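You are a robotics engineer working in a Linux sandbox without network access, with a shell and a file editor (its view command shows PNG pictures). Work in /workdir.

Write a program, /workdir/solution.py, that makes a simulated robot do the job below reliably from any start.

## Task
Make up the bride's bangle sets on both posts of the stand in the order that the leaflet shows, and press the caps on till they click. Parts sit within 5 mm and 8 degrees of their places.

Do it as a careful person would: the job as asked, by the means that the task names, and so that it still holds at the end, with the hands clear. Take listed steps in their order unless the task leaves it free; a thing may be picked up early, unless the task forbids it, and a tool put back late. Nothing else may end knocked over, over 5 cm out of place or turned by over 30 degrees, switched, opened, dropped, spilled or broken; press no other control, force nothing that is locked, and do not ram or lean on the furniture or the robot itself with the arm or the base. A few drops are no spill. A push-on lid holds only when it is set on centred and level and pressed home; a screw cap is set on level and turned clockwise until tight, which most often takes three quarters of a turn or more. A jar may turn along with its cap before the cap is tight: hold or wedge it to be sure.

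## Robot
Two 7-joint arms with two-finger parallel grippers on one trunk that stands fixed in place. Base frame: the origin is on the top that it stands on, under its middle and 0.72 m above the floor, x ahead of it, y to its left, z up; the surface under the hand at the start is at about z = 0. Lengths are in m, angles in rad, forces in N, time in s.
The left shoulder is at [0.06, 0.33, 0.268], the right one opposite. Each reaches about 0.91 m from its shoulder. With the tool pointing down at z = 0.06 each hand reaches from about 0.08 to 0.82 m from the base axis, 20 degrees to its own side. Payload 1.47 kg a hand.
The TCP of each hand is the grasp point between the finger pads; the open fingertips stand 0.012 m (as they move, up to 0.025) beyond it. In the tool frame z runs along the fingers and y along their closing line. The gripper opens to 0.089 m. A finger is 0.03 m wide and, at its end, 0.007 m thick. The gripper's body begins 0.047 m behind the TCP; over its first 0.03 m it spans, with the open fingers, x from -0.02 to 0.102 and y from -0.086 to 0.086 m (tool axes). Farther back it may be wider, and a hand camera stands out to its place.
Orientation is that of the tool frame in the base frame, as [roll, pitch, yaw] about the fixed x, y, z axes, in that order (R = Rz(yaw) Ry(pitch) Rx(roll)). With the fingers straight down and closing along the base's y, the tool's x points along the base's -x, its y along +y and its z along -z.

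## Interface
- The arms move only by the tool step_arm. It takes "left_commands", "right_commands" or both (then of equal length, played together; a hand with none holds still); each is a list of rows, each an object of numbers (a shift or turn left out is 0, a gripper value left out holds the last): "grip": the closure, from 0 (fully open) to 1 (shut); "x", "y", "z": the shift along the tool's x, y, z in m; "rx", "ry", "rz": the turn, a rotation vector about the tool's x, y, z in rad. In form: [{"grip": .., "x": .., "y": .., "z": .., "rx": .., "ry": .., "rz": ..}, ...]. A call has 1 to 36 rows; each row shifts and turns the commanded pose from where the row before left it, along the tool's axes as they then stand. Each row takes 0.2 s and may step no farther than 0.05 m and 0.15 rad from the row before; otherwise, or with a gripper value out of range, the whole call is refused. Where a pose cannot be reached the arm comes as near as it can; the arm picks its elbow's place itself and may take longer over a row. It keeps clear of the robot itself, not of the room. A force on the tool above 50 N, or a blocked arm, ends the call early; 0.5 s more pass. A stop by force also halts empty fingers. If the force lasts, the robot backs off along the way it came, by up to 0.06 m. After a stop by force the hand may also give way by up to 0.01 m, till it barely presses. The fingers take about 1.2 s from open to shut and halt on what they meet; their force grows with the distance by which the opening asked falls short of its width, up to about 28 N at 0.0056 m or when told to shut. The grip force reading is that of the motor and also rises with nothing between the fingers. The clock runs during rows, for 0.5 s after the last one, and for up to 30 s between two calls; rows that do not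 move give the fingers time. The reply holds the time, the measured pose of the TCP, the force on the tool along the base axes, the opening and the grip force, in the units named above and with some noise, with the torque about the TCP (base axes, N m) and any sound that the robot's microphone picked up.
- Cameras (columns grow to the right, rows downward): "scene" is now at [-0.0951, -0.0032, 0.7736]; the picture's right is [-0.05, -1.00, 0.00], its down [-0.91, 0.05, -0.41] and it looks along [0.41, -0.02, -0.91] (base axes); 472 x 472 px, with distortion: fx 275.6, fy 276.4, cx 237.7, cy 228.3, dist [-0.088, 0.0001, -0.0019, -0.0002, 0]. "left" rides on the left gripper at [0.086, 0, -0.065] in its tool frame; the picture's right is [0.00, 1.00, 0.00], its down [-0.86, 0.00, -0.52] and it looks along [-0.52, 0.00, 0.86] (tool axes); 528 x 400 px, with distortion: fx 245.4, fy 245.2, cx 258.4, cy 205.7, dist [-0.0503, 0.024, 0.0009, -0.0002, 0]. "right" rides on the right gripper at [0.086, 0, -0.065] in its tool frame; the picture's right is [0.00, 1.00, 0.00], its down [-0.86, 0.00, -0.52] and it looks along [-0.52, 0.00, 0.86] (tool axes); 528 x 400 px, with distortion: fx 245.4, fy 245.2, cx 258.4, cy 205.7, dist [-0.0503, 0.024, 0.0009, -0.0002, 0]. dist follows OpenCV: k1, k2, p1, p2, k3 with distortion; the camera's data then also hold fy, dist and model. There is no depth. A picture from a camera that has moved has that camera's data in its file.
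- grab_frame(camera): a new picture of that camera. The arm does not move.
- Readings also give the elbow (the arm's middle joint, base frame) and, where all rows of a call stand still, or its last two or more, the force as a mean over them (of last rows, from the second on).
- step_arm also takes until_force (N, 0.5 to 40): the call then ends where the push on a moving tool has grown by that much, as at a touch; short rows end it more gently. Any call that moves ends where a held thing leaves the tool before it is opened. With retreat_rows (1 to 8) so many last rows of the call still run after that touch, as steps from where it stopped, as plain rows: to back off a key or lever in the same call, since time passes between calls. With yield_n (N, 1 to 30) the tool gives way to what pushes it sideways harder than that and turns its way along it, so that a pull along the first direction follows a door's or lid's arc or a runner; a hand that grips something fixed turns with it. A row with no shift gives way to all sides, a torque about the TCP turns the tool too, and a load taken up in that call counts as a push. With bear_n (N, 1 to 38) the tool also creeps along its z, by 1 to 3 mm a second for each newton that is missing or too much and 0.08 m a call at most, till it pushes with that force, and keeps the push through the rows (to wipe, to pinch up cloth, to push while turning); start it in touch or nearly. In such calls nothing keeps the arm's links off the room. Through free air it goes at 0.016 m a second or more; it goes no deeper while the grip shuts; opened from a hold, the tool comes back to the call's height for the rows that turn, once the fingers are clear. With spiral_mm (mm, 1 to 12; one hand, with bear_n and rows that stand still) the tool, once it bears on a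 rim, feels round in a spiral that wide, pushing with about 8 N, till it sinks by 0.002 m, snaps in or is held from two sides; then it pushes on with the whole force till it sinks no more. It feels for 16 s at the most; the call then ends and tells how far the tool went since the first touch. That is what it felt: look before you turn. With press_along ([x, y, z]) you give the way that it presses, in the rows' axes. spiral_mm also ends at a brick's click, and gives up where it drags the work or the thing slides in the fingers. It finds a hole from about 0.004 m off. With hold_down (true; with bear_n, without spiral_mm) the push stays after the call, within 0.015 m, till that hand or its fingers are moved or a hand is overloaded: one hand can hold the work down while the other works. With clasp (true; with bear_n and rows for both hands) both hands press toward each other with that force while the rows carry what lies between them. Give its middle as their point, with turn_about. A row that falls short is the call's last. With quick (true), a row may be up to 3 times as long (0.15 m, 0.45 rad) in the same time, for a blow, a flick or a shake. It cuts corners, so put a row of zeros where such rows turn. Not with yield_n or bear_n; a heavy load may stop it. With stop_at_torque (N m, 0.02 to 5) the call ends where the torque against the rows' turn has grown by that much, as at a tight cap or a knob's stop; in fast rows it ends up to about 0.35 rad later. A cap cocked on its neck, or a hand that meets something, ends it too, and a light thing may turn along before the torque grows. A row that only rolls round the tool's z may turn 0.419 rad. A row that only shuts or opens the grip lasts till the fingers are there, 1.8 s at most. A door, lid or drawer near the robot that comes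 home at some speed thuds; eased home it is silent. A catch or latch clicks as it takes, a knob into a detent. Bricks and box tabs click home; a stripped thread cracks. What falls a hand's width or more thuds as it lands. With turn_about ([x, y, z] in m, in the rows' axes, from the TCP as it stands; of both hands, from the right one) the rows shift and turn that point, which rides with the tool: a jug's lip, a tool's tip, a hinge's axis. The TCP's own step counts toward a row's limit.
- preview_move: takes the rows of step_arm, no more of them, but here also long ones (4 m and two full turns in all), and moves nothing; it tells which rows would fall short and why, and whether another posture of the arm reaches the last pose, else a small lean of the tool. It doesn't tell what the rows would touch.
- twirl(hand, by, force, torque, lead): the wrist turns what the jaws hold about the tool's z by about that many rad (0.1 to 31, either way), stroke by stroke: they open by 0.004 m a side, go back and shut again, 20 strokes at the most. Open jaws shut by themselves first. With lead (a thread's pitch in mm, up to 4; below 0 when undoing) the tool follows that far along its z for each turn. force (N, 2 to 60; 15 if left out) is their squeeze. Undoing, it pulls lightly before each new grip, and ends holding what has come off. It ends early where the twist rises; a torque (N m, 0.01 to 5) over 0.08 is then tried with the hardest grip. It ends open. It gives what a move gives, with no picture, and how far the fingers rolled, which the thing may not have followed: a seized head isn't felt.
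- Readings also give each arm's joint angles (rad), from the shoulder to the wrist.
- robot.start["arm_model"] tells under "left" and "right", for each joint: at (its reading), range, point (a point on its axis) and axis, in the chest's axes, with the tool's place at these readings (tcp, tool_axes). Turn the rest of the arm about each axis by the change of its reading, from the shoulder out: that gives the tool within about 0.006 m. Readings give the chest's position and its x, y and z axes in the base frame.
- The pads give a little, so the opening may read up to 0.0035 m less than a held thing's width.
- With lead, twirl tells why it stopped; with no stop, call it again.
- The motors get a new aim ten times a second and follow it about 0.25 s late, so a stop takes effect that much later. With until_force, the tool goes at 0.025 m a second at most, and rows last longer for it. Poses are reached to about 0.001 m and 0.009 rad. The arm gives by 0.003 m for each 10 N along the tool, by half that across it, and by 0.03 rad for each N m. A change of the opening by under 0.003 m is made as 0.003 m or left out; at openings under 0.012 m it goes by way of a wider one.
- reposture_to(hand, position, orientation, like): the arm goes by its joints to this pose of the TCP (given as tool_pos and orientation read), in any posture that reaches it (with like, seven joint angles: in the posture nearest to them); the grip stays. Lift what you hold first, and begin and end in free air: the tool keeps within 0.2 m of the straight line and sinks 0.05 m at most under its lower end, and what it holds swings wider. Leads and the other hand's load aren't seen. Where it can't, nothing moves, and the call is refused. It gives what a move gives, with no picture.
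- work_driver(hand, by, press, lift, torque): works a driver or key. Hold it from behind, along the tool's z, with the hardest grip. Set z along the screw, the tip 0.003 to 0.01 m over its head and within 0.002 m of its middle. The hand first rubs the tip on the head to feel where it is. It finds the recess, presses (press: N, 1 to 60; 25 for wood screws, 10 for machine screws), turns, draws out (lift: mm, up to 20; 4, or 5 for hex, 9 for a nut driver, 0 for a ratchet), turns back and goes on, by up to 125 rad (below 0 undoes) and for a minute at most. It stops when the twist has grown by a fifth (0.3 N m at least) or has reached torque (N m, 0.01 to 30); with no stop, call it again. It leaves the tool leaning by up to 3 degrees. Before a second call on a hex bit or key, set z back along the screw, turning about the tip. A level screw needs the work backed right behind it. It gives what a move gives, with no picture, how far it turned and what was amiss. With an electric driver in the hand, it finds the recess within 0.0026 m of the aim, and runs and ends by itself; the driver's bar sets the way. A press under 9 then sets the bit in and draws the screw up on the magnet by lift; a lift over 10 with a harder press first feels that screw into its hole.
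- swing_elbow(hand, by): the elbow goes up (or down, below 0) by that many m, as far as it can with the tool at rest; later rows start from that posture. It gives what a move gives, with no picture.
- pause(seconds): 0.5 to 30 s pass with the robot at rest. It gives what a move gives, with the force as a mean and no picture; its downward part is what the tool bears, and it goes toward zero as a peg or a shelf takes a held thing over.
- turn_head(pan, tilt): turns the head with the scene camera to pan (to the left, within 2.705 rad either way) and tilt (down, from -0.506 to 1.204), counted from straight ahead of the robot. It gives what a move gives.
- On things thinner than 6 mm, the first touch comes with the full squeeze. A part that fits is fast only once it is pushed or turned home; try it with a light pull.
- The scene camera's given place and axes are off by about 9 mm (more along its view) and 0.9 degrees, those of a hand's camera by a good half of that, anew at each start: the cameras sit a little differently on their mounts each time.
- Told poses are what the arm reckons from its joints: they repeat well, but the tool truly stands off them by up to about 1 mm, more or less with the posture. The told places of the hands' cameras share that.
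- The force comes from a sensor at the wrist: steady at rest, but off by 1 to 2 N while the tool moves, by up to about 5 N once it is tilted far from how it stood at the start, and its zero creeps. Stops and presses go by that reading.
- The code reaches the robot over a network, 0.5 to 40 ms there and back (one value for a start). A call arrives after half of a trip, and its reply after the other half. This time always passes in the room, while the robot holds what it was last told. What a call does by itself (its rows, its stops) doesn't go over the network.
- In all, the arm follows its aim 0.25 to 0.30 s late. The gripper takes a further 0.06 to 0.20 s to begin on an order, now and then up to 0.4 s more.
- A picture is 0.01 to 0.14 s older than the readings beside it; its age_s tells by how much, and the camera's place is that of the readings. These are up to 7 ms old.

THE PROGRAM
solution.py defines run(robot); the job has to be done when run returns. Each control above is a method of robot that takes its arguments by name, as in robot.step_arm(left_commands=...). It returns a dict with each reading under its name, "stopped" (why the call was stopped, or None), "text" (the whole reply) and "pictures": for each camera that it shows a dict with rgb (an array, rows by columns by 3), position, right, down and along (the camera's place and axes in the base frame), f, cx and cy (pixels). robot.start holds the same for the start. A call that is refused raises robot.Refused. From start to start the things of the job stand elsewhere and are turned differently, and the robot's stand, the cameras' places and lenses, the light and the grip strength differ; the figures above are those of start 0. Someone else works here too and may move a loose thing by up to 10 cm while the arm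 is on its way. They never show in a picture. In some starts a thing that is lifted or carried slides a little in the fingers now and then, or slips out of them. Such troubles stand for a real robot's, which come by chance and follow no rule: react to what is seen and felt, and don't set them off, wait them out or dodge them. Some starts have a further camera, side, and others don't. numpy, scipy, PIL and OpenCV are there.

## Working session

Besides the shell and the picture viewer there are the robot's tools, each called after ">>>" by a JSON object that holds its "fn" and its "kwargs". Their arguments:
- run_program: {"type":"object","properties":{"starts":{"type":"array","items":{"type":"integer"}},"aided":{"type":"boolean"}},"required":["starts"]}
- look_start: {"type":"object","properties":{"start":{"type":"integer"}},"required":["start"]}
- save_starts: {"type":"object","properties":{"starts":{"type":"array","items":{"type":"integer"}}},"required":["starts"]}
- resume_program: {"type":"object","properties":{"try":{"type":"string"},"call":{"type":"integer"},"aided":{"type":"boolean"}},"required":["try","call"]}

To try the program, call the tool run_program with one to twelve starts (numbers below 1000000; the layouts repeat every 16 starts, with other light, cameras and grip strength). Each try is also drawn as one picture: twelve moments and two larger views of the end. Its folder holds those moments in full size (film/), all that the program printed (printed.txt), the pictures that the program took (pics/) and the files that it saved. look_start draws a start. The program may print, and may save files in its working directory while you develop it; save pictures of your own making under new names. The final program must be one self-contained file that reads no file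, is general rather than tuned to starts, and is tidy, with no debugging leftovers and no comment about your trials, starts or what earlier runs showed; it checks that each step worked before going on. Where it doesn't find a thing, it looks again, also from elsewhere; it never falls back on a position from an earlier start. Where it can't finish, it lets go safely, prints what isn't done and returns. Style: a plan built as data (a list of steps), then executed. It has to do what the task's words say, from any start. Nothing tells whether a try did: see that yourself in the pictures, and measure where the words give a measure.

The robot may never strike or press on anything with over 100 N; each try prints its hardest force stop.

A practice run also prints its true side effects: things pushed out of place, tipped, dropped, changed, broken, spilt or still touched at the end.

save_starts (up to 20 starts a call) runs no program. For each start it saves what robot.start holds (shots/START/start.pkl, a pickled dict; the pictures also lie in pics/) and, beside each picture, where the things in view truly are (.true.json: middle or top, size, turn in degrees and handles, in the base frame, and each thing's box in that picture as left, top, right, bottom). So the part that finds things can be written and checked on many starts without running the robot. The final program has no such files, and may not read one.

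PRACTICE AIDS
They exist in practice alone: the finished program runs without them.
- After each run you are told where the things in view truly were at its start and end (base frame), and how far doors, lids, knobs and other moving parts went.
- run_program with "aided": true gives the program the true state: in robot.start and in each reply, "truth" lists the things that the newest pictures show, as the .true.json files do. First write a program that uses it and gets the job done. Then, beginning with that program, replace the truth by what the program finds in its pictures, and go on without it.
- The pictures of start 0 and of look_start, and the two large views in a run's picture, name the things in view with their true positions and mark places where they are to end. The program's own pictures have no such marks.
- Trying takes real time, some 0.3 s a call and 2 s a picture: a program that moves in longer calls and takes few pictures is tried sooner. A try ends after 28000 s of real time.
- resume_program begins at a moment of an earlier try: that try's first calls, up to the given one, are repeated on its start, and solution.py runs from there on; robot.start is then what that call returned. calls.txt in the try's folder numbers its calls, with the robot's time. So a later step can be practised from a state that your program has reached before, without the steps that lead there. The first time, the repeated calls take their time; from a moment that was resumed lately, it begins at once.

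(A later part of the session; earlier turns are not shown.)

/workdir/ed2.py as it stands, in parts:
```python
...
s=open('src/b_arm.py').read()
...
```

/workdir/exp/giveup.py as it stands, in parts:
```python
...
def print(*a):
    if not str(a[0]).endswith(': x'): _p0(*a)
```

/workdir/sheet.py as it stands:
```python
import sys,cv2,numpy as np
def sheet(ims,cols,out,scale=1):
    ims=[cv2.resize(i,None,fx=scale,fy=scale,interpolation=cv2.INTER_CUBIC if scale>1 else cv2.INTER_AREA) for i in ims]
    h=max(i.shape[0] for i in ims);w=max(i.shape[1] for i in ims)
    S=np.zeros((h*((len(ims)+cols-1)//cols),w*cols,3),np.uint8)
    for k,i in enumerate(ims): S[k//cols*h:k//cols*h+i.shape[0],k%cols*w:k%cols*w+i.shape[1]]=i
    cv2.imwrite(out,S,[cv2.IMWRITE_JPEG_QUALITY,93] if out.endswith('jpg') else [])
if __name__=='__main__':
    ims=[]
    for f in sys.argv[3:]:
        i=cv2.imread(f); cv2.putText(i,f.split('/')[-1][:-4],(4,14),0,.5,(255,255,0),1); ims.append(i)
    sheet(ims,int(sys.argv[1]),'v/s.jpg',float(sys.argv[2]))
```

View /workdir/runs/054_start97613/film.png

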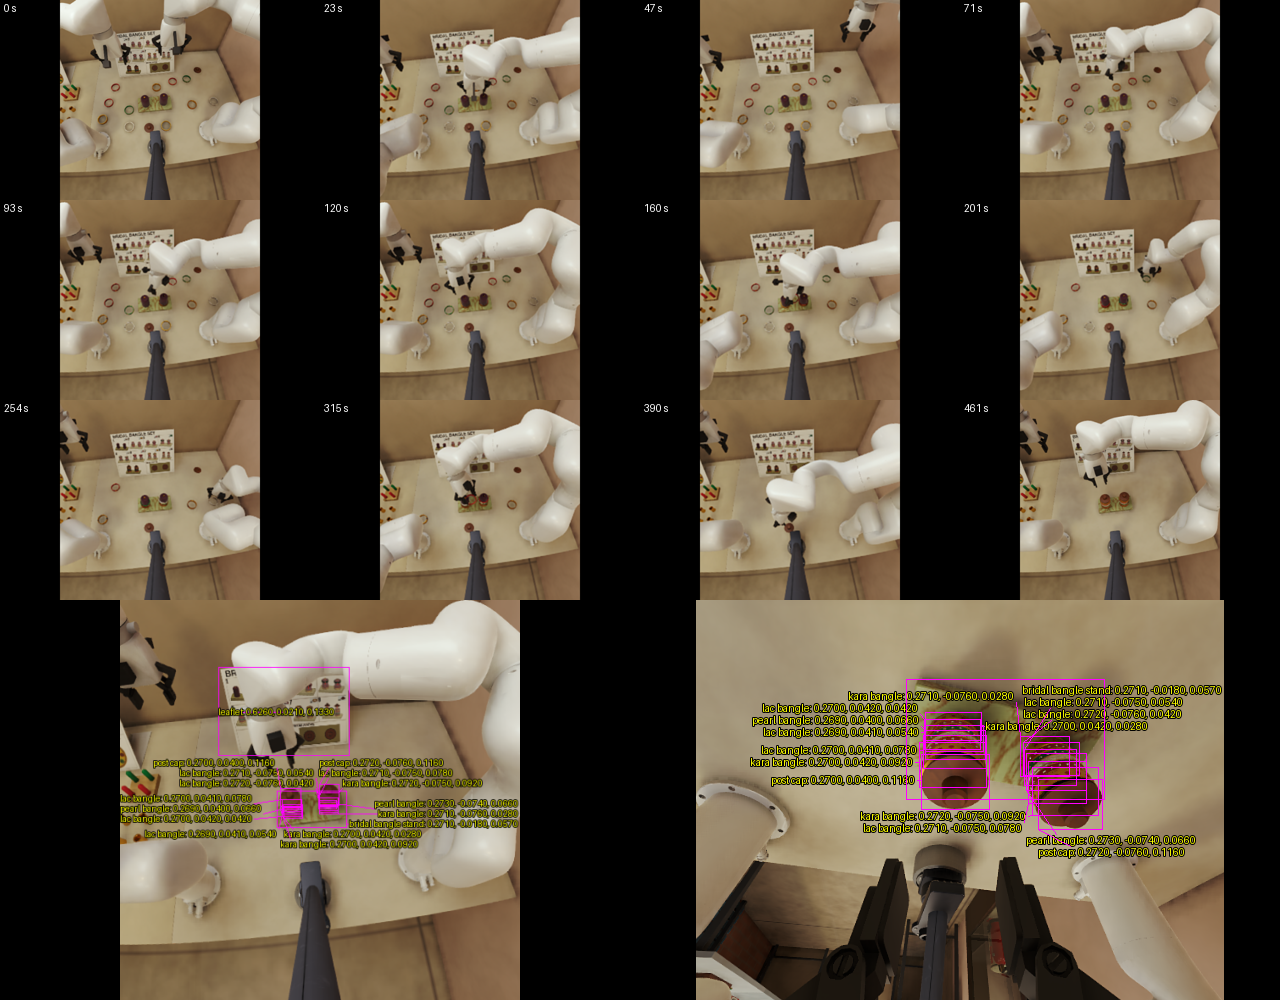

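View /workdir/v/s.jpg

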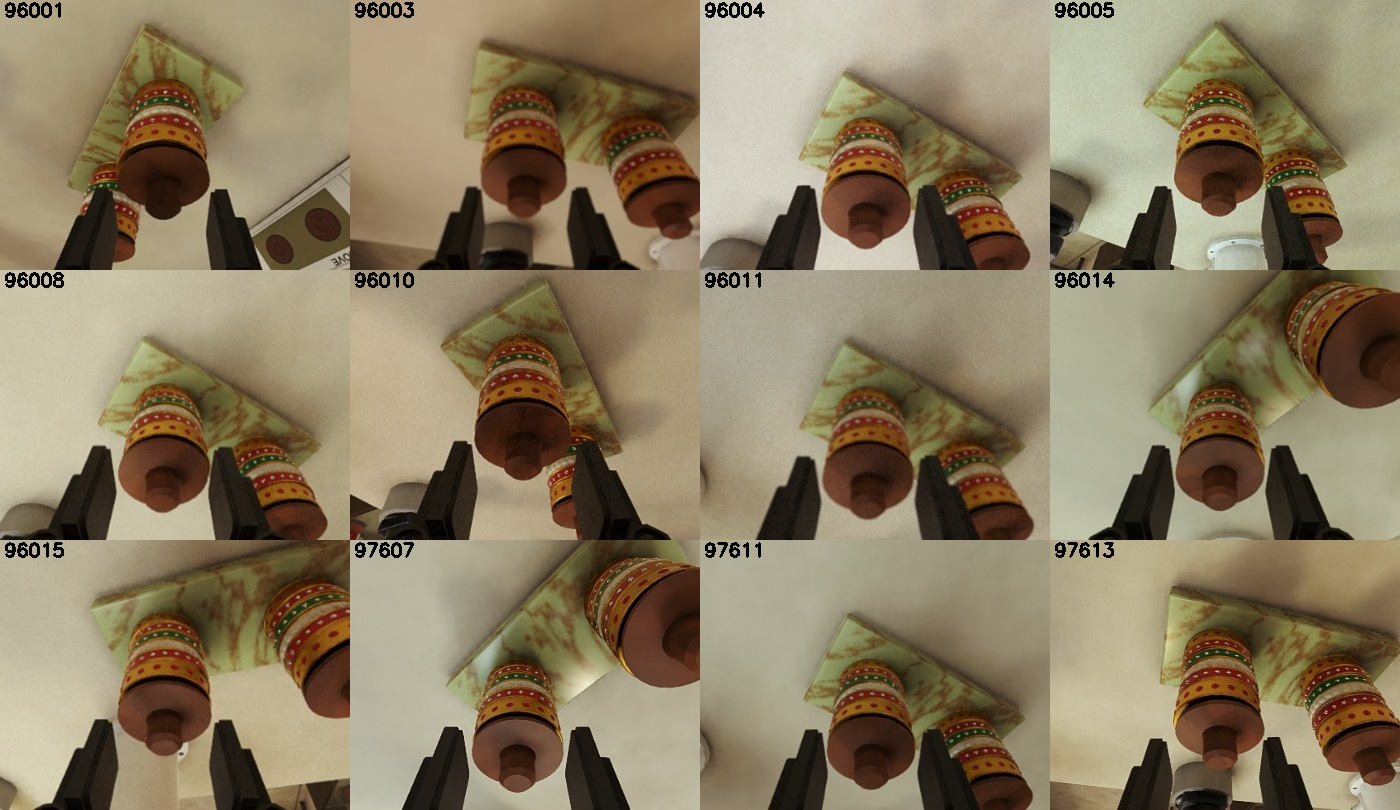

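```bash
cd /workdir && ls runs/054_start97613/film; ls runs/054_start97613/pics | grep png | tr '\n' ' '; cat ds.py; grep -n "^def \|^class \|^    def " solution.py
```

```text
00_0s.png
01_23s.png
02_47s.png
03_71s.png
04_93s.png
05_120s.png
06_160s.png
07_201s.png
08_254s.png
09_315s.png
10_390s.png
11_461s.png
000_left.png 000_right.png 000_scene.png 000_side.png 001_left.png 006_right.png 010_right.png 013_right.png 017_right.png 020_right.png 024_right.png 029_left.png 032_left.png 036_left.png 040_left.png 043_left.png 048_right.png 052_right.png 055_right.png 059_left.png 062_right.png 066_right.png 071_right.png 079_right.png 089_right.png 094_right.png 103_right.png 112_right.png 117_right.png 125_right.png 135_right.png 141_right.png 149_right.png 158_right.png 162_right.png 170_right.png 179_right.png 183_right.png 191_right.png 200_right.png 206_right.png 214_right.png 223_right.png 227_right.png 235_right.png 244_right.png 249_right.png 257_right.png 266_right.png 270_right.png 279_right.png 287_right.png 294_left.png 301_left.png 310_left.png 316_right.png 326_right.png 335_right.png 340_right.png 347_right.png 358_right.png 362_right.png 369_right.png 383_right.png import pickle,glob,numpy as np,cv2
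from sheet import sheet
def load(runs=None):
    D={}
    for f in sorted(glob.glob('runs/00[57]_*/shots.pkl')):
        D[f.split('/')[1]]=pickle.load(open(f,'rb'))
    return D
def bgr(s): return np.ascontiguousarray(s['pic']['rgb'][:,:,::-1])
def lib(g):
    exec(compile(''.join(open(f).read() for f in sorted(glob.glob('src/*.py'))),'sol','exec'),g)
STAND={0:-.015,1:-.015,2:-.015,3:-.015,13:-.015,4:-.115,5:-.115,6:-.115,8:-.115,12:-.115,10:.085,11:.085,14:.085,7:-.615,9:-.515,15:-.465}
def stand(n): l=n%16; return np.array([.225 if l==15 else .275,STAND[l],0])
def num(k): return int(k.split('start')[1])
np.set_printoptions(precision=2,suppress=True,linewidth=170)
def crop(g,view,kind,foot,axis=None,size=260,text='',pad=1.5,draw=True):
    axis=g['UP'] if axis is None else axis
    out=g['spokes'](axis,40); P=[]
    for r,h,side in g['rims'](kind):
        p=foot+h*axis+r*out; f=((view.eye-p)*out).sum(-1)*side>=0; P.append(view.project(p[f]))
    P=np.vstack(P); c=(P.min(0)+P.max(0))/2; w=(P.max(0)-P.min(0)).max()*pad; z=size/w
    M=np.array([[z,0,size/2-c[0]*z],[0,z,size/2-c[1]*z]])
    im=cv2.warpAffine(view.rgb[:,:,::-1].astype(np.uint8),M,(size,size),flags=cv2.INTER_CUBIC)
    if draw:
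      for p in P: cv2.circle(im,tuple(np.round((M[:,:2]@p+M[:,2])*16).astype(int).tolist()),12,(255,255,0),-1,cv2.LINE_AA,4)
    cv2.putText(im,text,(2,12),0,.42,(0,0,0),3);cv2.putText(im,text,(2,12),0,.42,(255,255,255),1); return im
def load2(run):
    S=pickle.load(open(f'runs/{run}/shots.pkl','rb')); F=[f for f in sorted(glob.glob(f'runs/{run}/pics/*.png'),key=lambda f:int(f.split('/')[-1].split('_')[0])) if not f.split('/')[-1].startswith('000')]
    if len(F)==len(S)+1 and int(run[:3]) in (35,37): F=F[1:]
    assert len(F)==len(S),(len(F),len(S))
    for s,f in zip(S,F): s['pic']['rgb']=cv2.imread(f)[:,:,::-1]; s['file']=f
    return S
34:class Trouble(Exception):
40:def norm(v):
44:def unit(v):
48:def wrap(angle):
52:def at_height(point, z):
56:def apply(R, v):
60:def rot(axis, angle):
72:def spin(rotvec):
76:def tool_down(yaw, lean=0.0):
81:def box_gap(points, centre, half, yaw=0.0):
86:def column_gap(points, centre, radius, top):
91:def balls_gap(centres_a, radii_a, centres_b, radii_b):
98:def ball_chain(*corners):
126:def tip_reach(opening):
131:def tool_balls(opening, loaded):
144:class Arm:
147:    def __init__(self, start, hand):
162:    def frames(self, Q):
171:    def tool(self, Q):
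174:    def slack(self, Q):
178:    def plain(self, Q):
183:    def postures(self, positions, axes, step=0.1):
211:    def follow(self, Q, shift):
223:    def balls(self, Q, gripper):
233:class Space:
236:    def __init__(self, arm, posture, feet, gripper, room_gap, other_arm, shunned):
240:    def gap(self, Q):
257:    def strain(self, Q, gap):
267:    def approaches(self, positions, axes, extra_cost, ways_out=()):
296:    def route(self, start, goal):
332:    def waypoints(self, trees, clear):
350:def shortcut(way, free):
358:def fixture_gap(points, feet):
371:class View:
374:    def __init__(self, picture, mount=np.zeros(6)):
384:    def remount(self, mount):
389:    def project(self, points):
399:    def frames(self, points, border=3):
403:    def colours(self, points):
406:    def white(self):
411:    def detail(self, points):
416:    def edge_match(self, points, tangents, blur):
426:def read_pixels(image, pixels):
433:def tones(rgb):
439:def edge_field(rgb, blur, faint=0.06):
449:def grid(*axes):
453:def climb(score, start, spans, steps, rounds=5, tries=3):
476:def rims(kind):
489:def spokes(axis, count=48):
496:def rim_match(view, kind, feet, axes, blur):
509:def fit_upright(view, kind, foot, span):
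511:    def score(places, coarse):
519:def fit_post(view, near, span):
526:def fit_posts(view, near):
537:def is_purple(shades):
542:def stack_height(view, foot):
554:def spot_posts(view):
575:def calibrate(views, posts):
601:def fit_held(view, kind, tool, hold):
603:    def score(holds, coarse):
610:def held_pose(tool, hold):
616:def name_colour(shades, plain):
627:def bangle_colour(view, foot, axis, white):
636:def circle_tone(view, middle, radius):
640:def identify(view, spot):
653:def round_spots(view, z):
668:def waist(kind):
673:def stray_guesses(views, kind, place, posts):
693:def fit_stray(views, kind, place, posts):
695:    def foot_and_tilt(poses):
699:    def score(poses, coarse):
719:def flat_parts(views):
726:def is_astray(kind, foot, axis, posts):
743:def on_leaflet(poses, marks):
750:def fit_leaflet(view, guess, spans, boxes):
758:    def score(poses, coarse):
765:def read_order(view, pose):
781:class Part:
788:    def kind(self):
792:class Bench:
798:    def __init__(self):
805:    def stand_pose(self):
809:    def plate_edges(self):
815:    def stack_top(self, post):
818:    def gap(self, points, but_part=None, but_post=None):
835:    def stand_gap(self, points, but_post=None):
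844:    def leaflet_gap(self, points):
852:    def cells(self, pitch):
858:    def note(self, seen, overlooked):
876:class Rig:
879:    def __init__(self, robot, bench):
888:    def call(self, control, **arguments):
897:    def pose(self, hand):
901:    def joints(self, hand):
904:    def opening(self, hand):
907:    def force(self, hand):
910:    def rows(self, hand, rows, **options):
913:    def grip(self, hand, opening):
916:    def move(self, hand, position, axes=None, step=0.03, rest=0, **options):
928:    def press(self, hand, force, **options):
931:    def move_freely(self, hand, position, axes=None, **options):
939:    def rise(self, hand, z=0.165):
945:    def space(self, hand, opening=None, loaded=None, alone=False, **worked_on):
957:    def travel(self, hand, goal):
966:    def reposture(self, hand, posture, splits=2):
986:    def reach(self, hand, track):
992:    def best_way(self, hands, positions, axes, extra_cost=0.0):
999:    def make_room(self, hand, postures):
1025:    def look(self, camera):
1029:    def unblocked(self, eye, points, spare=0.0):
1037:    def in_sight(self, view, points, spare=0.0):
1050:def other_hand(hand):
1056:class Scout:
1059:    def __init__(self, rig):
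1063:    def views_around(self):
1080:    def find_stand(self):
1091:    def calibrate_cameras(self):
1116:    def look_down_on_stand(self, hands):
1129:    def sight_post(self, hand, view, post):
1138:    def look_from(self, hands, positions, axes, extra_cost=0.0):
1146:    def look_at_stack(self, hand, post):
1159:    def find_leaflet(self):
1173:    def read_leaflet(self):
1190:    def look_for_parts(self, hand, aim=np.inf):
1204:    def search(self, wanted):
1231:    def find_stray(self, kind, place):
1244:def in_field(eye, axes, points):
1261:class Grip:
1270:    def hold(self, lean):
1283:class Load:
1290:    def to_turn(self):
1294:class Handler:
1297:    def __init__(self, scout):
1306:    def seat(self, kind, post):
1310:    def ways_down(self, load, part):
1321:    def ways_on(self, load, post):
1331:    def choose_grasp(self, part, post=None):
1349:    def turning_grasp(self, part):
1358:    def bring(self, kind, post):
1367:    def fetch(self, kind, post):
1381:    def find(self, kind, post):
1393:    def rescue(self, kind, place, post):
1412:    def relocate(self, part, post):
1420:    def look_again(self, part, load):
1429:    def pick(self, part, load, way):
1458:    def take(self, load):
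1462:    def let_go(self):
1467:    def holds(self, load):
1470:    def check_grip(self):
1476:    def layings(self, place):
1486:    def can_go_on(self, part, post):
1495:    def choose_laying(self, post):
1508:    def set_down(self, post=None):
1528:    def line_up(self, post):
1555:    def held_pose(self):
1558:    def put_on(self, post):
1582:    def press_till_click(self, hand):
1587:    def push_down(self, hand, post, opening, height, till_click=False):
1612:class Step:
1619:class Job:
1622:    def __init__(self, robot):
1629:    def plan(self):
1639:    def ending(self):
1642:    def read_leaflet(self):
1646:    def find_parts(self):
1650:    def thread(self, layer, post):
1653:    def cap(self, post):
1656:    def add(self, kind, post, is_on):
1669:    def bangle_is_on(self, post):
1681:    def cap_is_on(self, post):
1693:    def put_down(self):
1704:    def clear_hands(self):
1709:def execute(plan):
1723:def run(robot):
```

```bash
cd /workdir && cat > t_shift.py <<'E'
import cv2,glob,numpy as np
from sheet import sheet
ims=[]
for f in sorted(glob.glob('runs/054_start97613/film/*.png')):
    im=cv2.imread(f); c=im[195:295,165:285]
    c=cv2.resize(c,None,fx=3,fy=3,interpolation=cv2.INTER_CUBIC)
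    for y in (180,200): cv2.line(c,(0,y),(360,y),(255,255,0),1)
    for x in (60,300): cv2.line(c,(x,0),(x,300),(255,255,0),1)
    cv2.putText(c,f.split('/')[-1],(4,16),0,.6,(0,0,0),2); ims.append(c)
print(im.shape)
sheet(ims,4,'v/s.jpg')
E
python3 t_shift.py; sed -n 1255,1726p solution.py
```

```text
(400, 640, 3)
TOPPLING = 0.83                     # a part let go at this tilt falls flat; an upturned cap rests on rim and knob
HOVER, CARRY_HEIGHT = 0.14, 0.14
DEEPEST = 0.05                      # a held bangle goes no lower on its post: the palm would meet the pin


@dataclass(frozen=True)
class Grip:
    width: float                    # of the part, where it is held
    aside: float                    # of the part's middle from the TCP, along the closing line
    tips: float                     # height of the fingertips above the part's foot
    wide: float                     # the openings to come with, to squeeze with and to let go with
    tight: float
    loose: float
    beyond: float = 0.0             # how much farther the fingers reach, along their length

    def hold(self, lean):
        tips = np.array([0, self.aside, tip_reach(self.width) - self.beyond])
        return np.append(tips - (self.tips + 0.008 * abs(np.sin(lean))) * UP @ tool_down(0, lean), lean)


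BY_KNOB = Grip(2 * KNOB_RADIUS, 0.0, 0.013, 0.050, 0.010, 0.045)
ACROSS = Grip(2 * BANGLE_OUTER, 0.0, 0.003, 0.078, 0.052, 0.074)
BY_WALL = [Grip(0.007, aside, 0.003, 0.028, 0.0, 0.028) for aside in (-0.027, 0.027)]     # out of a tight place
BY_RIM = {kind: Grip(0.061, 0.0, waist(kind) - 0.005, 0.078, 0.050, 0.078, 0.013) for kind in HEIGHT}   # to turn over
BY_RIM_SHALLOW = replace(BY_RIM[UPTURNED], beyond=0.003)


@dataclass
class Load:
    hand: str
    kind: str
    grip: Grip
    hold: np.ndarray

    @property
    def to_turn(self):
        return self.grip in (*BY_RIM.values(), BY_RIM_SHALLOW)


class Handler:
    """Picks the parts up and puts them on the posts, one at a time."""

    def __init__(self, scout):
        self.scout, self.rig, self.bench = scout, scout.rig, scout.bench
        self.load = None
        self.carrier = None         # the hand that took this step's part, till that is back on the bench
        self.tried = np.inf         # the place where a hand last went to take a part
        self.blocked = []           # (part's foot, tool axes) of the ways down on which the hand met something
        self.rescues = 0
        self.rng = np.random.default_rng(0)

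    def seat(self, kind, post):
        """How low a held part's foot goes on the post."""
        return POST_TOP if kind == "cap" else max(self.bench.stack_top(post), DEEPEST) + 0.001

    def ways_down(self, load, part):
        """Ways to a loose part, along the fingers; after a failure, others than the last."""
        axes = part.tilt @ tool_down(HEADINGS, load.hold[3])
        cost = part.failures * self.rng.random(len(axes)) + abs(axes[:, 2, 1])
        for foot, before in self.blocked:
            if norm(foot - part.foot) < 0.005:
                cost[(axes[:, :, 2] @ before[:, 2] > 0.985) & (abs(axes[:, :, 1] @ before[:, 1]) > 0.9)] = np.inf
        space = self.rig.space(load.hand, load.grip.wide, False, alone=True, but_part=part)
        ways = space.approaches(part.foot - axes @ load.hold[:3], axes, cost, [-HOVER * axes[:, :, 2]])
        return [way for way in ways if np.isfinite(way[0])]

    def ways_on(self, load, post):
        """Ways onto a post: from a place where the camera sees its top, across and then straight down."""
        axes, foot = tool_down(HEADINGS, load.hold[3]), at_height(self.bench.posts[post], self.seat(load.kind, post))
        positions = foot - axes @ load.hold[:3]
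        lifts = np.tile((CARRY_HEIGHT - foot[2]) * UP, (len(axes), 1))
        eyes, sight_lines = positions + lifts + axes @ CAMERA, axes @ (-0.22, 0, 1)
        aims = eyes + sight_lines * (POST_TOP - eyes[:, 2:]) / sight_lines[:, 2:]
        space = self.rig.space(load.hand, load.grip.width, True, alone=True, but_post=post)
        return space.approaches(positions, axes, np.zeros(len(axes)), [lifts, (foot - aims) * (1, 1, 0)])

    def choose_grasp(self, part, post=None):
        """The best (load, way) to take a part, so that it can go onto the post if one is given; or None."""
        grips = [ACROSS] + (BY_WALL if post is None else [])
        grips = {"cap": [BY_KNOB], UPTURNED: [BY_RIM[UPTURNED], BY_RIM_SHALLOW]}.get(part.kind, grips)
        best_cost, best = np.inf, None
        for lean, hand, grip in product(LEANS, self.rig.mounts, grips):
            if best_cost < 8 * abs(lean) + 2.5:
                break
            load = Load(hand, part.kind, grip, grip.hold(lean))
            down = self.ways_down(load, part)
            onward = down if post is None or not down else self.ways_on(load, post)
            if onward:
                cost = down[0][0] + onward[0][0] + 8 * abs(lean) + (grip is not grips[0])
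                cost += part.failures * self.rng.random()
                if cost < best_cost:
                    best_cost, best = cost, (load, down[0])
        return best

    def turning_grasp(self, part):
        """The best (load, way) to take a steeply tilted part edge on, so that it can be toppled; or None."""
        if part.tilt[2, 2] > (0.8 if part.kind == UPTURNED else 0.35):
            return None
        grip = BY_RIM[part.kind]
        loads = [Load(hand, part.kind, grip, grip.hold(lean)) for hand, lean in product(self.rig.mounts, EDGE_ON)]
        grasps = [(load, way) for load in loads for way in self.ways_down(load, part)[:1]]
        return min(grasps, key=lambda grasp: grasp[1][0], default=None)

    def bring(self, kind, post):
        """Put a part of this kind on the post: the one in the hand, if that will do."""
        if self.load and (self.load.kind != kind or self.load.grip not in (ACROSS, BY_KNOB)):
            self.set_down()
        if not self.load:
            self.carrier = None
            self.fetch(kind, post)
        self.put_on(post)

    def fetch(self, kind, post):
        """Pick up a part for a post. One that cannot go there as it lies is first moved to a better place."""
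        self.find(kind, post)
        for _ in range(2):
            parts = sorted((part for part in self.bench.parts if part.kind == kind),
                           key=lambda part: 0.2 * part.failures + norm(part.foot - self.bench.posts[post]))
            for part in parts:
                grasp = self.choose_grasp(part, post)
                if grasp:
                    return self.pick(part, *grasp)
            if not any(self.relocate(part, post) for part in parts):
                break
        raise Trouble(f"no {kind} part is within reach")

    def find(self, kind, post):
        """See to it that a part of this kind is known to lie flat on the bench."""
        scout, bench = self.scout, self.bench
        if scout.search([kind]):        # one that is still there after a try may be lying askew
            places = [part.foot for part in bench.parts if part.kind == kind and norm(part.foot - self.tried) < 0.045]
        else:
            places = [*scout.doubtful[:-4:-1], *bench.plate_edges()]
        if any(self.rescue(kind, place, post) for place in places):
            scout.search([kind])
        if all(part.kind != kind for part in bench.parts):
            raise Trouble(f"no {kind} part is to be seen")

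    def rescue(self, kind, place, post):
        """Lay out a part that has come to rest askew near a place; returns whether there was one."""
        bench = self.bench
        for moves in range(5):
            stray = self.scout.find_stray(kind, place)
            if not stray:
                return moves > 0
            bench.parts = [part for part in bench.parts if part.kind != kind or norm(part.foot - stray.foot) > 0.05]
            stray.failures = self.rescues
            self.rescues += 1
            laid = self.relocate(stray, post)
            if not laid:
                raise Trouble(f"the {kind} part has come to rest out of reach")
            self.rescues = 0
            if laid in bench.parts:
                return True
            place = at_height(laid.foot, 0)
        raise Trouble(f"the {kind} part will not lie flat")

    def relocate(self, part, post):
        """Move a part to a better place; returns it as it was left there, or None if it is out of reach."""
        grasp = self.turning_grasp(part) or self.choose_grasp(part)
        if not grasp:
            return None
        self.pick(part, *grasp)
        return self.set_down(post)

    def look_again(self, part, load):
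        """Make sure, from right above it, that a part on the bench is what and where it was thought to be."""
        planned = part.foot
        self.scout.look_for_parts(load.hand, planned)
        if part.foot is planned and part in self.bench.parts:
            self.bench.parts.remove(part)
        if part not in self.bench.parts or part.kind != load.kind or norm(part.foot - planned) > 0.008:
            raise Trouble(f"the {load.kind} part is not where it was seen")

    def pick(self, part, load, way):
        rig, hand, on_bench = self.rig, load.hand, part in self.bench.parts
        axes = part.tilt @ tool_down(HEADINGS[way[1]], load.hold[3])
        part.failures += 1
        rig.grip(hand, load.grip.wide)
        rig.reach(hand, way[2])
        if on_bench:
            self.tried = part.foot
            self.look_again(part, load)
        position = part.foot - axes @ load.hold[:3]
        try:
            rig.move_freely(hand, position - 0.03 * axes[:, 2], axes)
            rig.move(hand, position, axes, step=0.005, rest=1, until_force=4)
            if norm(rig.pose(hand)[0] - position) > 0.003:
                self.blocked.append((part.foot, axes))
                raise Trouble("the hand met something on its way down")
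            rig.grip(hand, load.grip.tight)
            self.bench.parts = [other for other in self.bench.parts if other is not part]
            if not self.holds(load):
                rig.grip(hand, load.grip.loose)
                raise Trouble(f"the fingers missed the {load.kind} part")
            reached, axes_reached = rig.pose(hand)
            load.hold[[0, 2]] = (part.foot - reached) @ axes_reached[:, [0, 2]]
            self.take(load)
            if not on_bench:
                rig.rise(hand, reached[2] + 0.025)
        finally:
            rig.move_freely(hand, position - HOVER * axes[:, 2], axes)

    def take(self, load):
        self.load, self.carrier = load, load.hand
        self.rig.loaded[load.hand], self.rig.clicked = True, False

    def let_go(self):
        load, self.load = self.load, None
        self.rig.loaded[load.hand] = False
        self.rig.grip(load.hand, load.grip.loose)

    def holds(self, load):
        return abs(self.rig.opening(load.hand) + 0.001 - load.grip.width) <= 0.004

    def check_grip(self):
        load = self.load
        if not self.holds(load):
            self.let_go()
            raise Trouble(f"the {load.kind} part has left the fingers")

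    def layings(self, place):
        """The poses in which the held part can be left at a place. An upturned cap is righted in two moves."""
        kind = self.load.kind
        if not self.load.to_turn:
            return [Part(Counter({kind: 100}), place)]
        over = kind == UPTURNED and self.load.hold[3] in EDGE_ON
        tilts = rot(2, HEADINGS[::3]) @ rot(1, np.pi - TOPPLING if over else TOPPLING)
        middle = at_height(place, BANGLE_OUTER * np.sin(TOPPLING) + 0.001)
        return [Part(Counter({kind: 1}), middle - waist(kind) * tilt[:, 2], tilt) for tilt in tilts]

    def can_go_on(self, part, post):
        """Whether the held part, once left in this pose, can be taken for its next move."""
        if not self.load.to_turn:
            return post is None or self.choose_grasp(part, post) is not None
        if self.load.hold[3] in EDGE_ON:
            return True
        grasp = self.turning_grasp(part)
        return grasp is not None and grasp[1][0] < 2.5

    def choose_laying(self, post):
        """A (pose, way) to leave the held part on a free place near the stand."""
        bench = self.bench
        places = bench.cells(0.06)
        places = places[(bench.gap(places) > 0.07) & (fixture_gap(places, self.rig.feet) > 0.1)]
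        places = places[np.argsort(norm(places - bench.posts.mean(0)))[:30]]
        for most_awkward, place in product((1.5, np.inf), places):
            options = [(part, way) for part in self.layings(place) for way in self.ways_down(self.load, part)[:1]]
            for part, way in sorted(options, key=lambda option: option[1][0]):
                if way[0] < most_awkward and self.can_go_on(part, post):
                    return part, way
        raise Trouble(f"no free place for the {self.load.kind} part")

    def set_down(self, post=None):
        """Leave the held part where it can go onto the post from, if one is given; returns it as it was left."""
        rig, bench, load = self.rig, self.bench, self.load
        self.check_grip()
        part, way = self.choose_laying(post)
        axes = part.tilt @ tool_down(HEADINGS[way[1]], load.hold[3])
        position = part.foot - axes @ load.hold[:3]
        rig.reach(load.hand, way[2])
        try:
            rig.move_freely(load.hand, position - 0.03 * axes[:, 2], axes)
            rig.move(load.hand, position, axes, step=0.004, until_force=4)
            self.check_grip()
            self.let_go()
            if not load.to_turn:
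                bench.parts.append(part)
            self.carrier = None
        finally:
            rig.move_freely(load.hand, position - HOVER * axes[:, 2], axes)
        return part

    def line_up(self, post):
        """Bring the held part level and centred over the post, by a picture that shows both."""
        rig, load = self.rig, self.load
        for _ in range(3):
            self.check_grip()
            ways = self.ways_on(load, post)
            if not ways:
                break
            rig.reach(load.hand, ways[0][2])
            self.check_grip()
            view, before = rig.look(load.hand), load.hold
            hold, match = fit_held(view, load.kind, rig.pose(load.hand), before)
            if match < 0.42:
                break
            load.hold = hold
            seen = load.kind if load.kind == "cap" else bangle_colour(view, *self.held_pose(), view.white())
            if seen != load.kind:
                load.kind = seen
                break
            if self.scout.sight_post(load.hand, view, post) and abs(hold[3] - before[3]) < 0.1:
                axes = tool_down(HEADINGS[ways[0][1]], hold[3])
                for z in (CARRY_HEIGHT - 0.005, PIN_TOP + 0.006):
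                    rig.move_freely(load.hand, at_height(self.bench.posts[post], z) - axes @ hold[:3], axes, rest=1)
                return axes
        self.set_down()
        raise Trouble("the part has to be taken anew")

    def held_pose(self):
        return held_pose(self.rig.pose(self.load.hand), self.load.hold)

    def put_on(self, post):
        """Lower the held part onto the post and let go of it, but only once it has gone down."""
        rig, load = self.rig, self.load
        axes = self.line_up(post)
        seat = self.seat(load.kind, post)
        position = at_height(self.bench.posts[post], seat) - axes @ load.hold[:3]
        try:
            if load.kind == "cap":
                rig.move(load.hand, position, axes, step=0.002, until_force=3)
                self.check_grip()
                rig.press(load.hand, 9)
                if self.held_pose()[0][2] > seat + 0.007:
                    rig.press(load.hand, 12, spiral_mm=3)
                if self.held_pose()[0][2] < seat + 0.007:
                    self.press_till_click(load.hand)
            else:
                rig.move(load.hand, position, axes, step=0.004, until_force=6, yield_n=2)
            self.check_grip()
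            if self.held_pose()[0][2] > seat + 0.007 and not rig.clicked:
                raise Trouble(f"the {load.kind} part does not go down")
            self.let_go()
        finally:
            rig.rise(load.hand)

    def press_till_click(self, hand):
        for force in (19, 28, 38, 38):
            if not self.rig.clicked:
                self.rig.press(hand, force)

    def push_down(self, hand, post, opening, height, till_click=False):
        """Push on what is on a post with the fingertips, from the given height on; returns how low they got."""
        rig = self.rig
        headings, leans = grid(HEADINGS, (0, -0.2, 0.2)).reshape(-1, 2).T
        axes = tool_down(headings, leans)
        positions = at_height(self.bench.posts[post], height) - tip_reach(opening) * axes[:, :, 2]
        lifts = np.tile((0.15 - height) * UP, (len(axes), 1))
        ways = rig.space(hand, opening, alone=True, but_post=post).approaches(positions, axes, 20 * abs(leans), [lifts])
        if not ways:
            raise Trouble("the post is out of reach")
        _, k, track = ways[0]
        rig.grip(hand, opening)
        rig.reach(hand, track)
        try:
            rig.move(hand, positions[k], axes[k], step=0.004, until_force=6, yield_n=3)
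            if till_click:
                self.press_till_click(hand)
            return rig.pose(hand)[0][2] - positions[k, 2] + height
        finally:
            rig.rise(hand)


# ---------------------------------------------------------------- the plan

@dataclass
class Step:
    title: str
    action: Callable
    arguments: tuple = ()
    tries: int = 5


class Job:
    """The steps of the job. Each one raises Trouble unless it has seen or felt that it worked."""

    def __init__(self, robot):
        self.bench = Bench()
        self.rig = Rig(robot, self.bench)
        self.scout = Scout(self.rig)
        self.handler = Handler(self.scout)
        self.order = []

    def plan(self):
        posts = list(enumerate(("right", "left")))
        return [Step("find the stand", self.scout.find_stand),
                Step("calibrate the hand cameras", self.scout.calibrate_cameras),
                Step("read the leaflet", self.read_leaflet),
                Step("find the parts", self.find_parts),
                *(Step(f"thread bangle {layer + 1} onto the {side} post", self.thread, (layer, post), tries=15)
                  for layer in range(LAYERS) for post, side in posts),
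                *(Step(f"press a cap onto the {side} post", self.cap, (post,), tries=15) for post, side in posts)]

    def ending(self):
        return [Step("put down what is held", self.put_down), Step("take the hands clear", self.clear_hands)]

    def read_leaflet(self):
        self.order = self.scout.read_leaflet()
        print("The leaflet shows, from the bottom up:", ", ".join(self.order))

    def find_parts(self):
        if not self.scout.search(2 * (self.order + ["cap"])):
            print("Not all parts are in sight yet; they will be looked for again in their turn.")

    def thread(self, layer, post):
        self.add(self.order[layer], post, self.bangle_is_on)

    def cap(self, post):
        self.add("cap", post, self.cap_is_on)

    def add(self, kind, post, is_on):
        """Put a part on a post. One that left the fingers in an earlier try is first looked for at the stand."""
        handler = self.handler
        astray = handler.carrier and not handler.load
        if not astray or handler.rescue(kind, self.bench.posts.mean(0), post) or not is_on(post):
            handler.bring(kind, post)
            if not is_on(post):
                raise Trouble(f"the {kind} part is not on the post")
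        self.bench.stacks[post].append(kind)
        handler.carrier = None
        for postures in self.rig.shunned.values():
            postures.clear()

    def bangle_is_on(self, post):
        """Whether the next bangle is on the post; one that has caught on its way down is pushed on."""
        bench, hand = self.bench, self.handler.carrier
        top = bench.stack_top(post) + HEIGHT[self.order[len(bench.stacks[post])]]
        view = self.scout.look_at_stack(hand, post)
        excess = stack_height(view, bench.posts[post]) - min(top, POST_SHOULDER)
        if excess > 0.008:
            lowest = max(top, DEEPEST)
            if self.handler.push_down(hand, post, 2 * BANGLE_INNER + 0.002, lowest) > lowest + 0.004:
                raise Trouble("the bangle sticks on the post")
        return excess > -0.007

    def cap_is_on(self, post):
        """Whether a cap is on the post; one that has not clicked yet is pressed till it does."""
        hand = self.handler.carrier
        view = self.scout.look_at_stack(hand, post)
        if fit_post(view, self.bench.posts[post], 0.003)[2] != "cap":
            return False
        if not self.rig.clicked:
            self.handler.push_down(hand, post, 0.0, POST_TOP + HEIGHT["cap"], till_click=True)
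        if not self.rig.clicked:
            raise Trouble("the cap has not clicked")
        return True

    def put_down(self):
        """Leave a part that is still held on a free place or, failing that, gently on what is right below."""
        rig, handler = self.rig, self.handler
        if handler.load:
            with suppress(Trouble):
                handler.set_down()
        if handler.load:
            hand = handler.load.hand
            rig.move(hand, at_height(rig.pose(hand)[0], 0.02), step=0.004, until_force=4)
            handler.let_go()

    def clear_hands(self):
        for hand in HANDS:
            self.rig.rise(hand, 0.24)


def execute(plan):
    """Carry out the steps in turn, each with its tries; returns those that are not done."""
    for number, step in enumerate(plan):
        for _ in range(step.tries):
            try:
                step.action(*step.arguments)
                break
            except Trouble as trouble:
                print(f"{step.title}: {trouble}")
        else:
            return plan[number:]
    return []


def run(robot):
    job = Job(robot)
    undone = execute(job.plan()) + execute(job.ending())
    print("Not done: " + "; ".join(step.title for step in undone) if undone else "Both bangle sets are made up.")
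```

View /workdir/v/s.jpg

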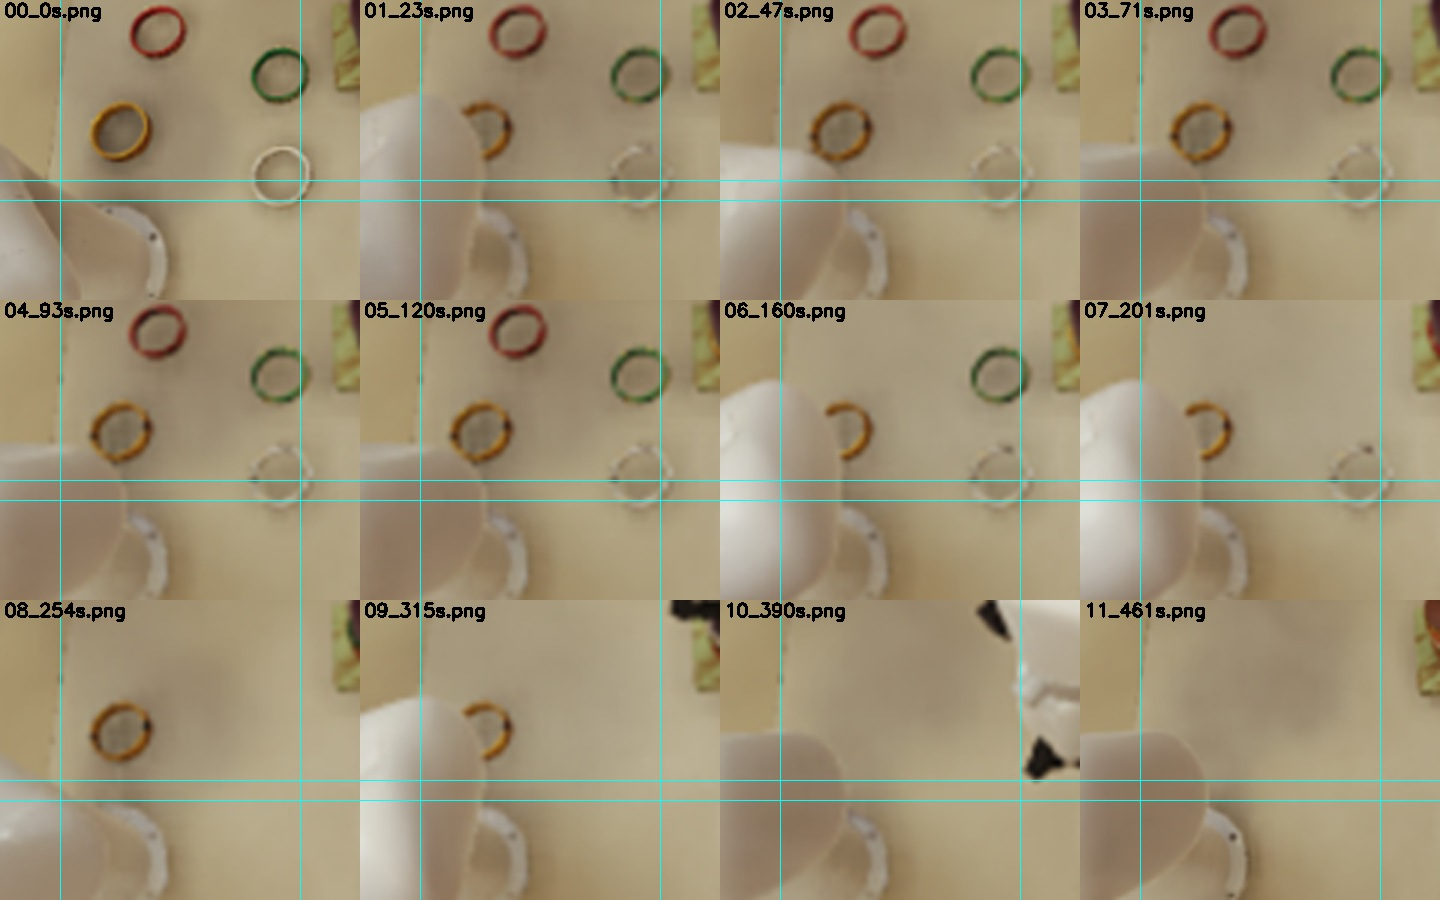

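```bash
cd /workdir && sed -n 265,340p runs/054_start97613/calls.txt | awk '{printf "%s:%s:%s  ", $1,$2,$4}'; echo; cat runs/054_start97613/pics/347_right.json; cat > t_shift.py <<'E'
import cv2,glob,numpy as np
from sheet import sheet
ims=[]
for n in ['316_right','326_right','335_right','340_right','347_right','358_right','362_right','369_right','383_right']:
    im=cv2.imread(f'runs/054_start97613/pics/{n}.png')
    cv2.putText(im,n,(4,16),0,.6,(0,0,0),2); ims.append(im)
sheet(ims,3,'v/s.jpg')
E
python3 t_shift.py; sed -n 505,615p solution.py; sed -n 1125,1158p solution.py
```

```text
265:346.1:step_arm  266:348.5:step_arm  267:349.8:step_arm  268:350.8:step_arm  269:351.8:reposture_to  270:352.5:step_arm  271:352.5:grab_frame  272:353.7:step_arm  273:355.5:reposture_to  274:356.8:reposture_to  275:359.5:reposture_to  276:360.3:step_arm  277:360.3:grab_frame  278:361.8:step_arm  279:364.0:step_arm  280:365.5:step_arm  281:367.1:step_arm  282:369.3:reposture_to  283:371.6:reposture_to  284:372.5:reposture_to  285:373.3:step_arm  286:373.3:grab_frame  287:374.8:step_arm  288:375.7:step_arm  289:378.0:step_arm  290:379.4:step_arm  291:380.3:step_arm  292:382.2:reposture_to  293:383.4:reposture_to  294:384.2:step_arm  295:384.2:grab_frame  296:386.0:step_arm  297:388.0:reposture_to  298:389.5:step_arm  299:389.5:grab_frame  300:391.1:step_arm  301:393.1:step_arm  302:394.8:step_arm  303:396.5:step_arm  304:398.1:reposture_to  305:398.8:step_arm  306:398.8:grab_frame  307:400.2:step_arm  308:401.1:step_arm  309:402.6:step_arm  310:405.2:step_arm  311:409.4:step_arm  312:410.8:step_arm  313:411.5:step_arm  314:412.7:reposture_to  315:413.4:step_arm  316:413.4:grab_frame  317:414.9:step_arm  318:416.5:reposture_to  319:417.3:step_arm  320:417.3:grab_frame  321:418.8:step_arm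  322:420.7:step_arm  323:422.5:step_arm  324:424.0:step_arm  325:426.9:reposture_to  326:427.6:step_arm  327:427.7:grab_frame  328:429.1:step_arm  329:430.0:step_arm  330:431.6:step_arm  331:434.2:step_arm  332:451.9:step_arm  333:454.4:step_arm  334:456.2:step_arm  335:456.9:step_arm  336:457.7:step_arm  337:459.3:reposture_to  338:460.0:step_arm  339:460.0:grab_frame  340:461.2:step_arm  
{"position": [0.3017, -0.0574, 0.2423], "right": [0.4982, -0.8671, 0.0002], "down": [-0.7418, -0.4261, 0.5179], "along": [-0.4489, -0.2581, -0.8554], "f": 245.4, "cx": 258.4, "cy": 205.7, "fy": 245.2, "dist": [-0.0503, 0.024, 0.0009, -0.0002, 0], "model": "radial", "age_s": 0.05}        total, count = total + (weight * view.edge_match(points, tangents, blur)).sum(1), count + weight.sum(1)
    return total / count


def fit_upright(view, kind, foot, span):
    """Where a round thing stands near foot, at that height, and how well it fits there."""
    def score(places, coarse):
        return rim_match(view, kind, np.insert(places, 2, foot[2], 1), UP, 1.2 if coarse else 0.7)

    step = 1.6 * norm(foot + UP * rims(kind)[0][1] - view.eye) / view.focal[0]
    place, match = climb(score, foot[:2], (span, span), (step, step))
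    return at_height(place, foot[2]), match


def fit_post(view, near, span):
    """How well a post fits near a place, where it stands and what shows at its top: "post" or "cap"."""
    fits = [(*fit_upright(view, top, at_height(near, z), span), top) for top, z in (("post", 0), ("cap", POST_TOP))]
    foot, match, top = max(fits, key=lambda fit: fit[1])
    return match, at_height(foot, 0), top


def fit_posts(view, near):
    """Both posts of a stand that may have been shifted and turned a little; None unless both show."""
    best_match, best = GOOD_MATCH, None
    for first in near:
        guesses = near + fit_post(view, first, 0.11)[1] - first
        matches, posts, _ = zip(*(fit_post(view, guess, 0.035) for guess in guesses))
        if min(matches) > best_match and abs(norm(posts[1] - posts[0]) - POST_SPACING) < 0.01:
            best_match, best = min(matches), np.array(posts)
    return best


def is_purple(shades):
    light, red, yellow = np.moveaxis(shades, -1, 0)
    return (light < -0.3) & (red - 1.5 * yellow > 0.28) & (yellow < 0.1) & (red > 0.13) & (red < 0.9)


def stack_height(view, foot):
    """How high the bangles reach on a post: the level below which its near side is no longer purple."""
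    out = spokes(UP)
    out = out[out[:, :2] @ unit((view.eye - foot)[:2]) > 0.7]
    levels = np.arange(POST_SHOULDER, PLATE_TOP - 0.005, -0.001)
    crown = circle_tone(view, at_height(foot, POST_TOP), 0.017)
    wall = foot + POST_RADIUS * out + levels[:, None, None] * UP
    light, red, yellow = np.moveaxis(tones(view.colours(wall)) - crown, -1, 0)
    bare = (red < 0.25) & (yellow < 0.3) & (yellow - red + 0.15 * light < 0.42)
    return levels[np.cumsum(bare.mean(1) - 0.6).argmax()]


def spot_posts(view):
    """Rough places of the posts, from right to left, and how well purple patches fill their outlines."""
    purple = is_purple(tones(cv2.GaussianBlur(view.rgb, (0, 0), 1)) - view.white())
    purple = ndimage.binary_fill_holes(ndimage.binary_opening(purple, iterations=2)).astype(np.float32)[..., None]
    feet = grid(np.arange(-0.1, 0.65, 0.005), np.arange(-1.1, 1.1, 0.005), 0.0).reshape(-1, 3)
    middle = (PLATE_TOP + POST_TOP) / 2 * UP
    feet = feet[read_pixels(purple, view.project(feet + middle))[:, 0] > 0.5]
    out = spokes(UP, 16)
    facing = unit((view.eye - feet)[:, :2]) @ out[:, :2].T
    outline = POST_RADIUS * out - np.clip(facing / 0.3, -1, 1)[..., None] * (POST_TOP - PLATE_TOP) / 2 * UP
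    within, without = (read_pixels(purple, view.project(feet[:, None] + middle + scale * outline)).mean((1, 2))
                       for scale in (0.7, 1.35))
    best = np.argsort(without - within)[:1000]
    feet, fill = feet[best], (within - without)[best]
    apart = feet - feet[:, None]
    pairs = np.minimum(fill, fill[:, None]) * (np.abs(norm(apart) - POST_SPACING) < 0.009) * (apart[..., 1] > 0)
    if not pairs.size:
        return 0.0, None
    return pairs.max(), feet[list(np.unravel_index(pairs.argmax(), pairs.shape))]


def calibrate(views, posts):
    """The mount of a hand camera and the places of the posts, from views of the stand from all round."""
    mount = np.zeros(6)
    for span in (0.02, 0.003):
        sightings = []
        for view in views:
            for post, guess in enumerate(posts):
                foot, match = fit_upright(view.remount(mount), "post", guess, span)
                if match > GOOD_MATCH:
                    sightings.append((view, post, view.project(foot + UP * PIN_TOP)))
        if len(sightings) < 7:
            raise Trouble("the posts were not seen from enough sides")

        def errors(x):
            pins = np.insert(x[6:].reshape(2, 2), 2, PIN_TOP, 1)
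            off = [view.remount(x[:6]).project(pins[post]) - pixel for view, post, pixel in sightings]
            spacing = (norm(pins[1] - pins[0]) - POST_SPACING) / 0.0005
            return np.concatenate(off + [x[:3] / 0.008, x[3:6] / 0.012, [spacing]])

        x = least_squares(errors, np.append(mount, posts[:, :2]), loss="soft_l1", x_scale=0.001).x
        mount, posts = x[:6], np.insert(x[6:].reshape(2, 2), 2, 0, 1)
    if np.quantile(np.abs(errors(x)), 0.9) > 2.5:
        raise Trouble("the pictures of the stand do not agree")
    return mount, posts


def fit_held(view, kind, tool, hold):
    """How a part sits in the fingers, near where it sat, and how well it fits there."""
    def score(holds, coarse):
        moved = np.minimum(np.abs(holds - hold) / (0.004, 0.004, 0.004, 0.1), 1).sum(1)
        return rim_match(view, kind, *held_pose(tool, holds), 1.5 if coarse else 0.8) - 0.04 * moved

    return climb(score, hold, (0.012, 0, 0.007, 0.3), (0.001, 0.001, 0.001, 0.05), rounds=7, tries=5)


def held_pose(tool, hold):
    """Foot and axis of a held part; a hold is its foot in the tool frame and the lean that sets it level."""
    position, axes = tool
    return position + hold[..., :3] @ axes.T, -(axes @ rot(1, -hold[..., 3]))[..., 2]


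                    self.bench.posts = posts
                    return
        raise Trouble("the posts are not where they were seen")

    def sight_post(self, hand, view, post):
        """Bring the stand's place up to date from a view of one post; returns whether that view showed it."""
        match, foot, _ = fit_post(view, self.bench.posts[post], 0.008)
        if match > GOOD_MATCH:
            self.bench.posts = self.bench.posts + foot - self.bench.posts[post]
            return True
        self.look_down_on_stand([hand])
        return False

    def look_from(self, hands, positions, axes, extra_cost=0.0):
        """A picture from the easiest of some tool poses."""
        way = self.rig.best_way(hands, positions, axes, extra_cost)
        if not way:
            raise Trouble("no hand reaches a place to look from")
        self.rig.reach(way[0], way[2])
        return self.rig.look(way[0])

    def look_at_stack(self, hand, post):
        """A picture of a post from the side and above."""
        headings, leans = grid(HEADINGS, (0, -0.2)).reshape(-1, 2).T
        axes = tool_down(headings, leans)
        for _ in range(2):
            eyes = self.bench.posts[post] + 0.125 * rot(2, headings)[:, :, 0]
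            positions = (eyes - axes @ CAMERA) * (1, 1, 0) + 0.165 * UP
            turn = 1 - axes[:, :, 0] @ self.rig.pose(hand)[1][:, 0]
            view = self.look_from([hand], positions, axes, 2 * turn)
            if self.sight_post(hand, view, post):
                return view
        raise Trouble("the post's top cannot be seen")
```

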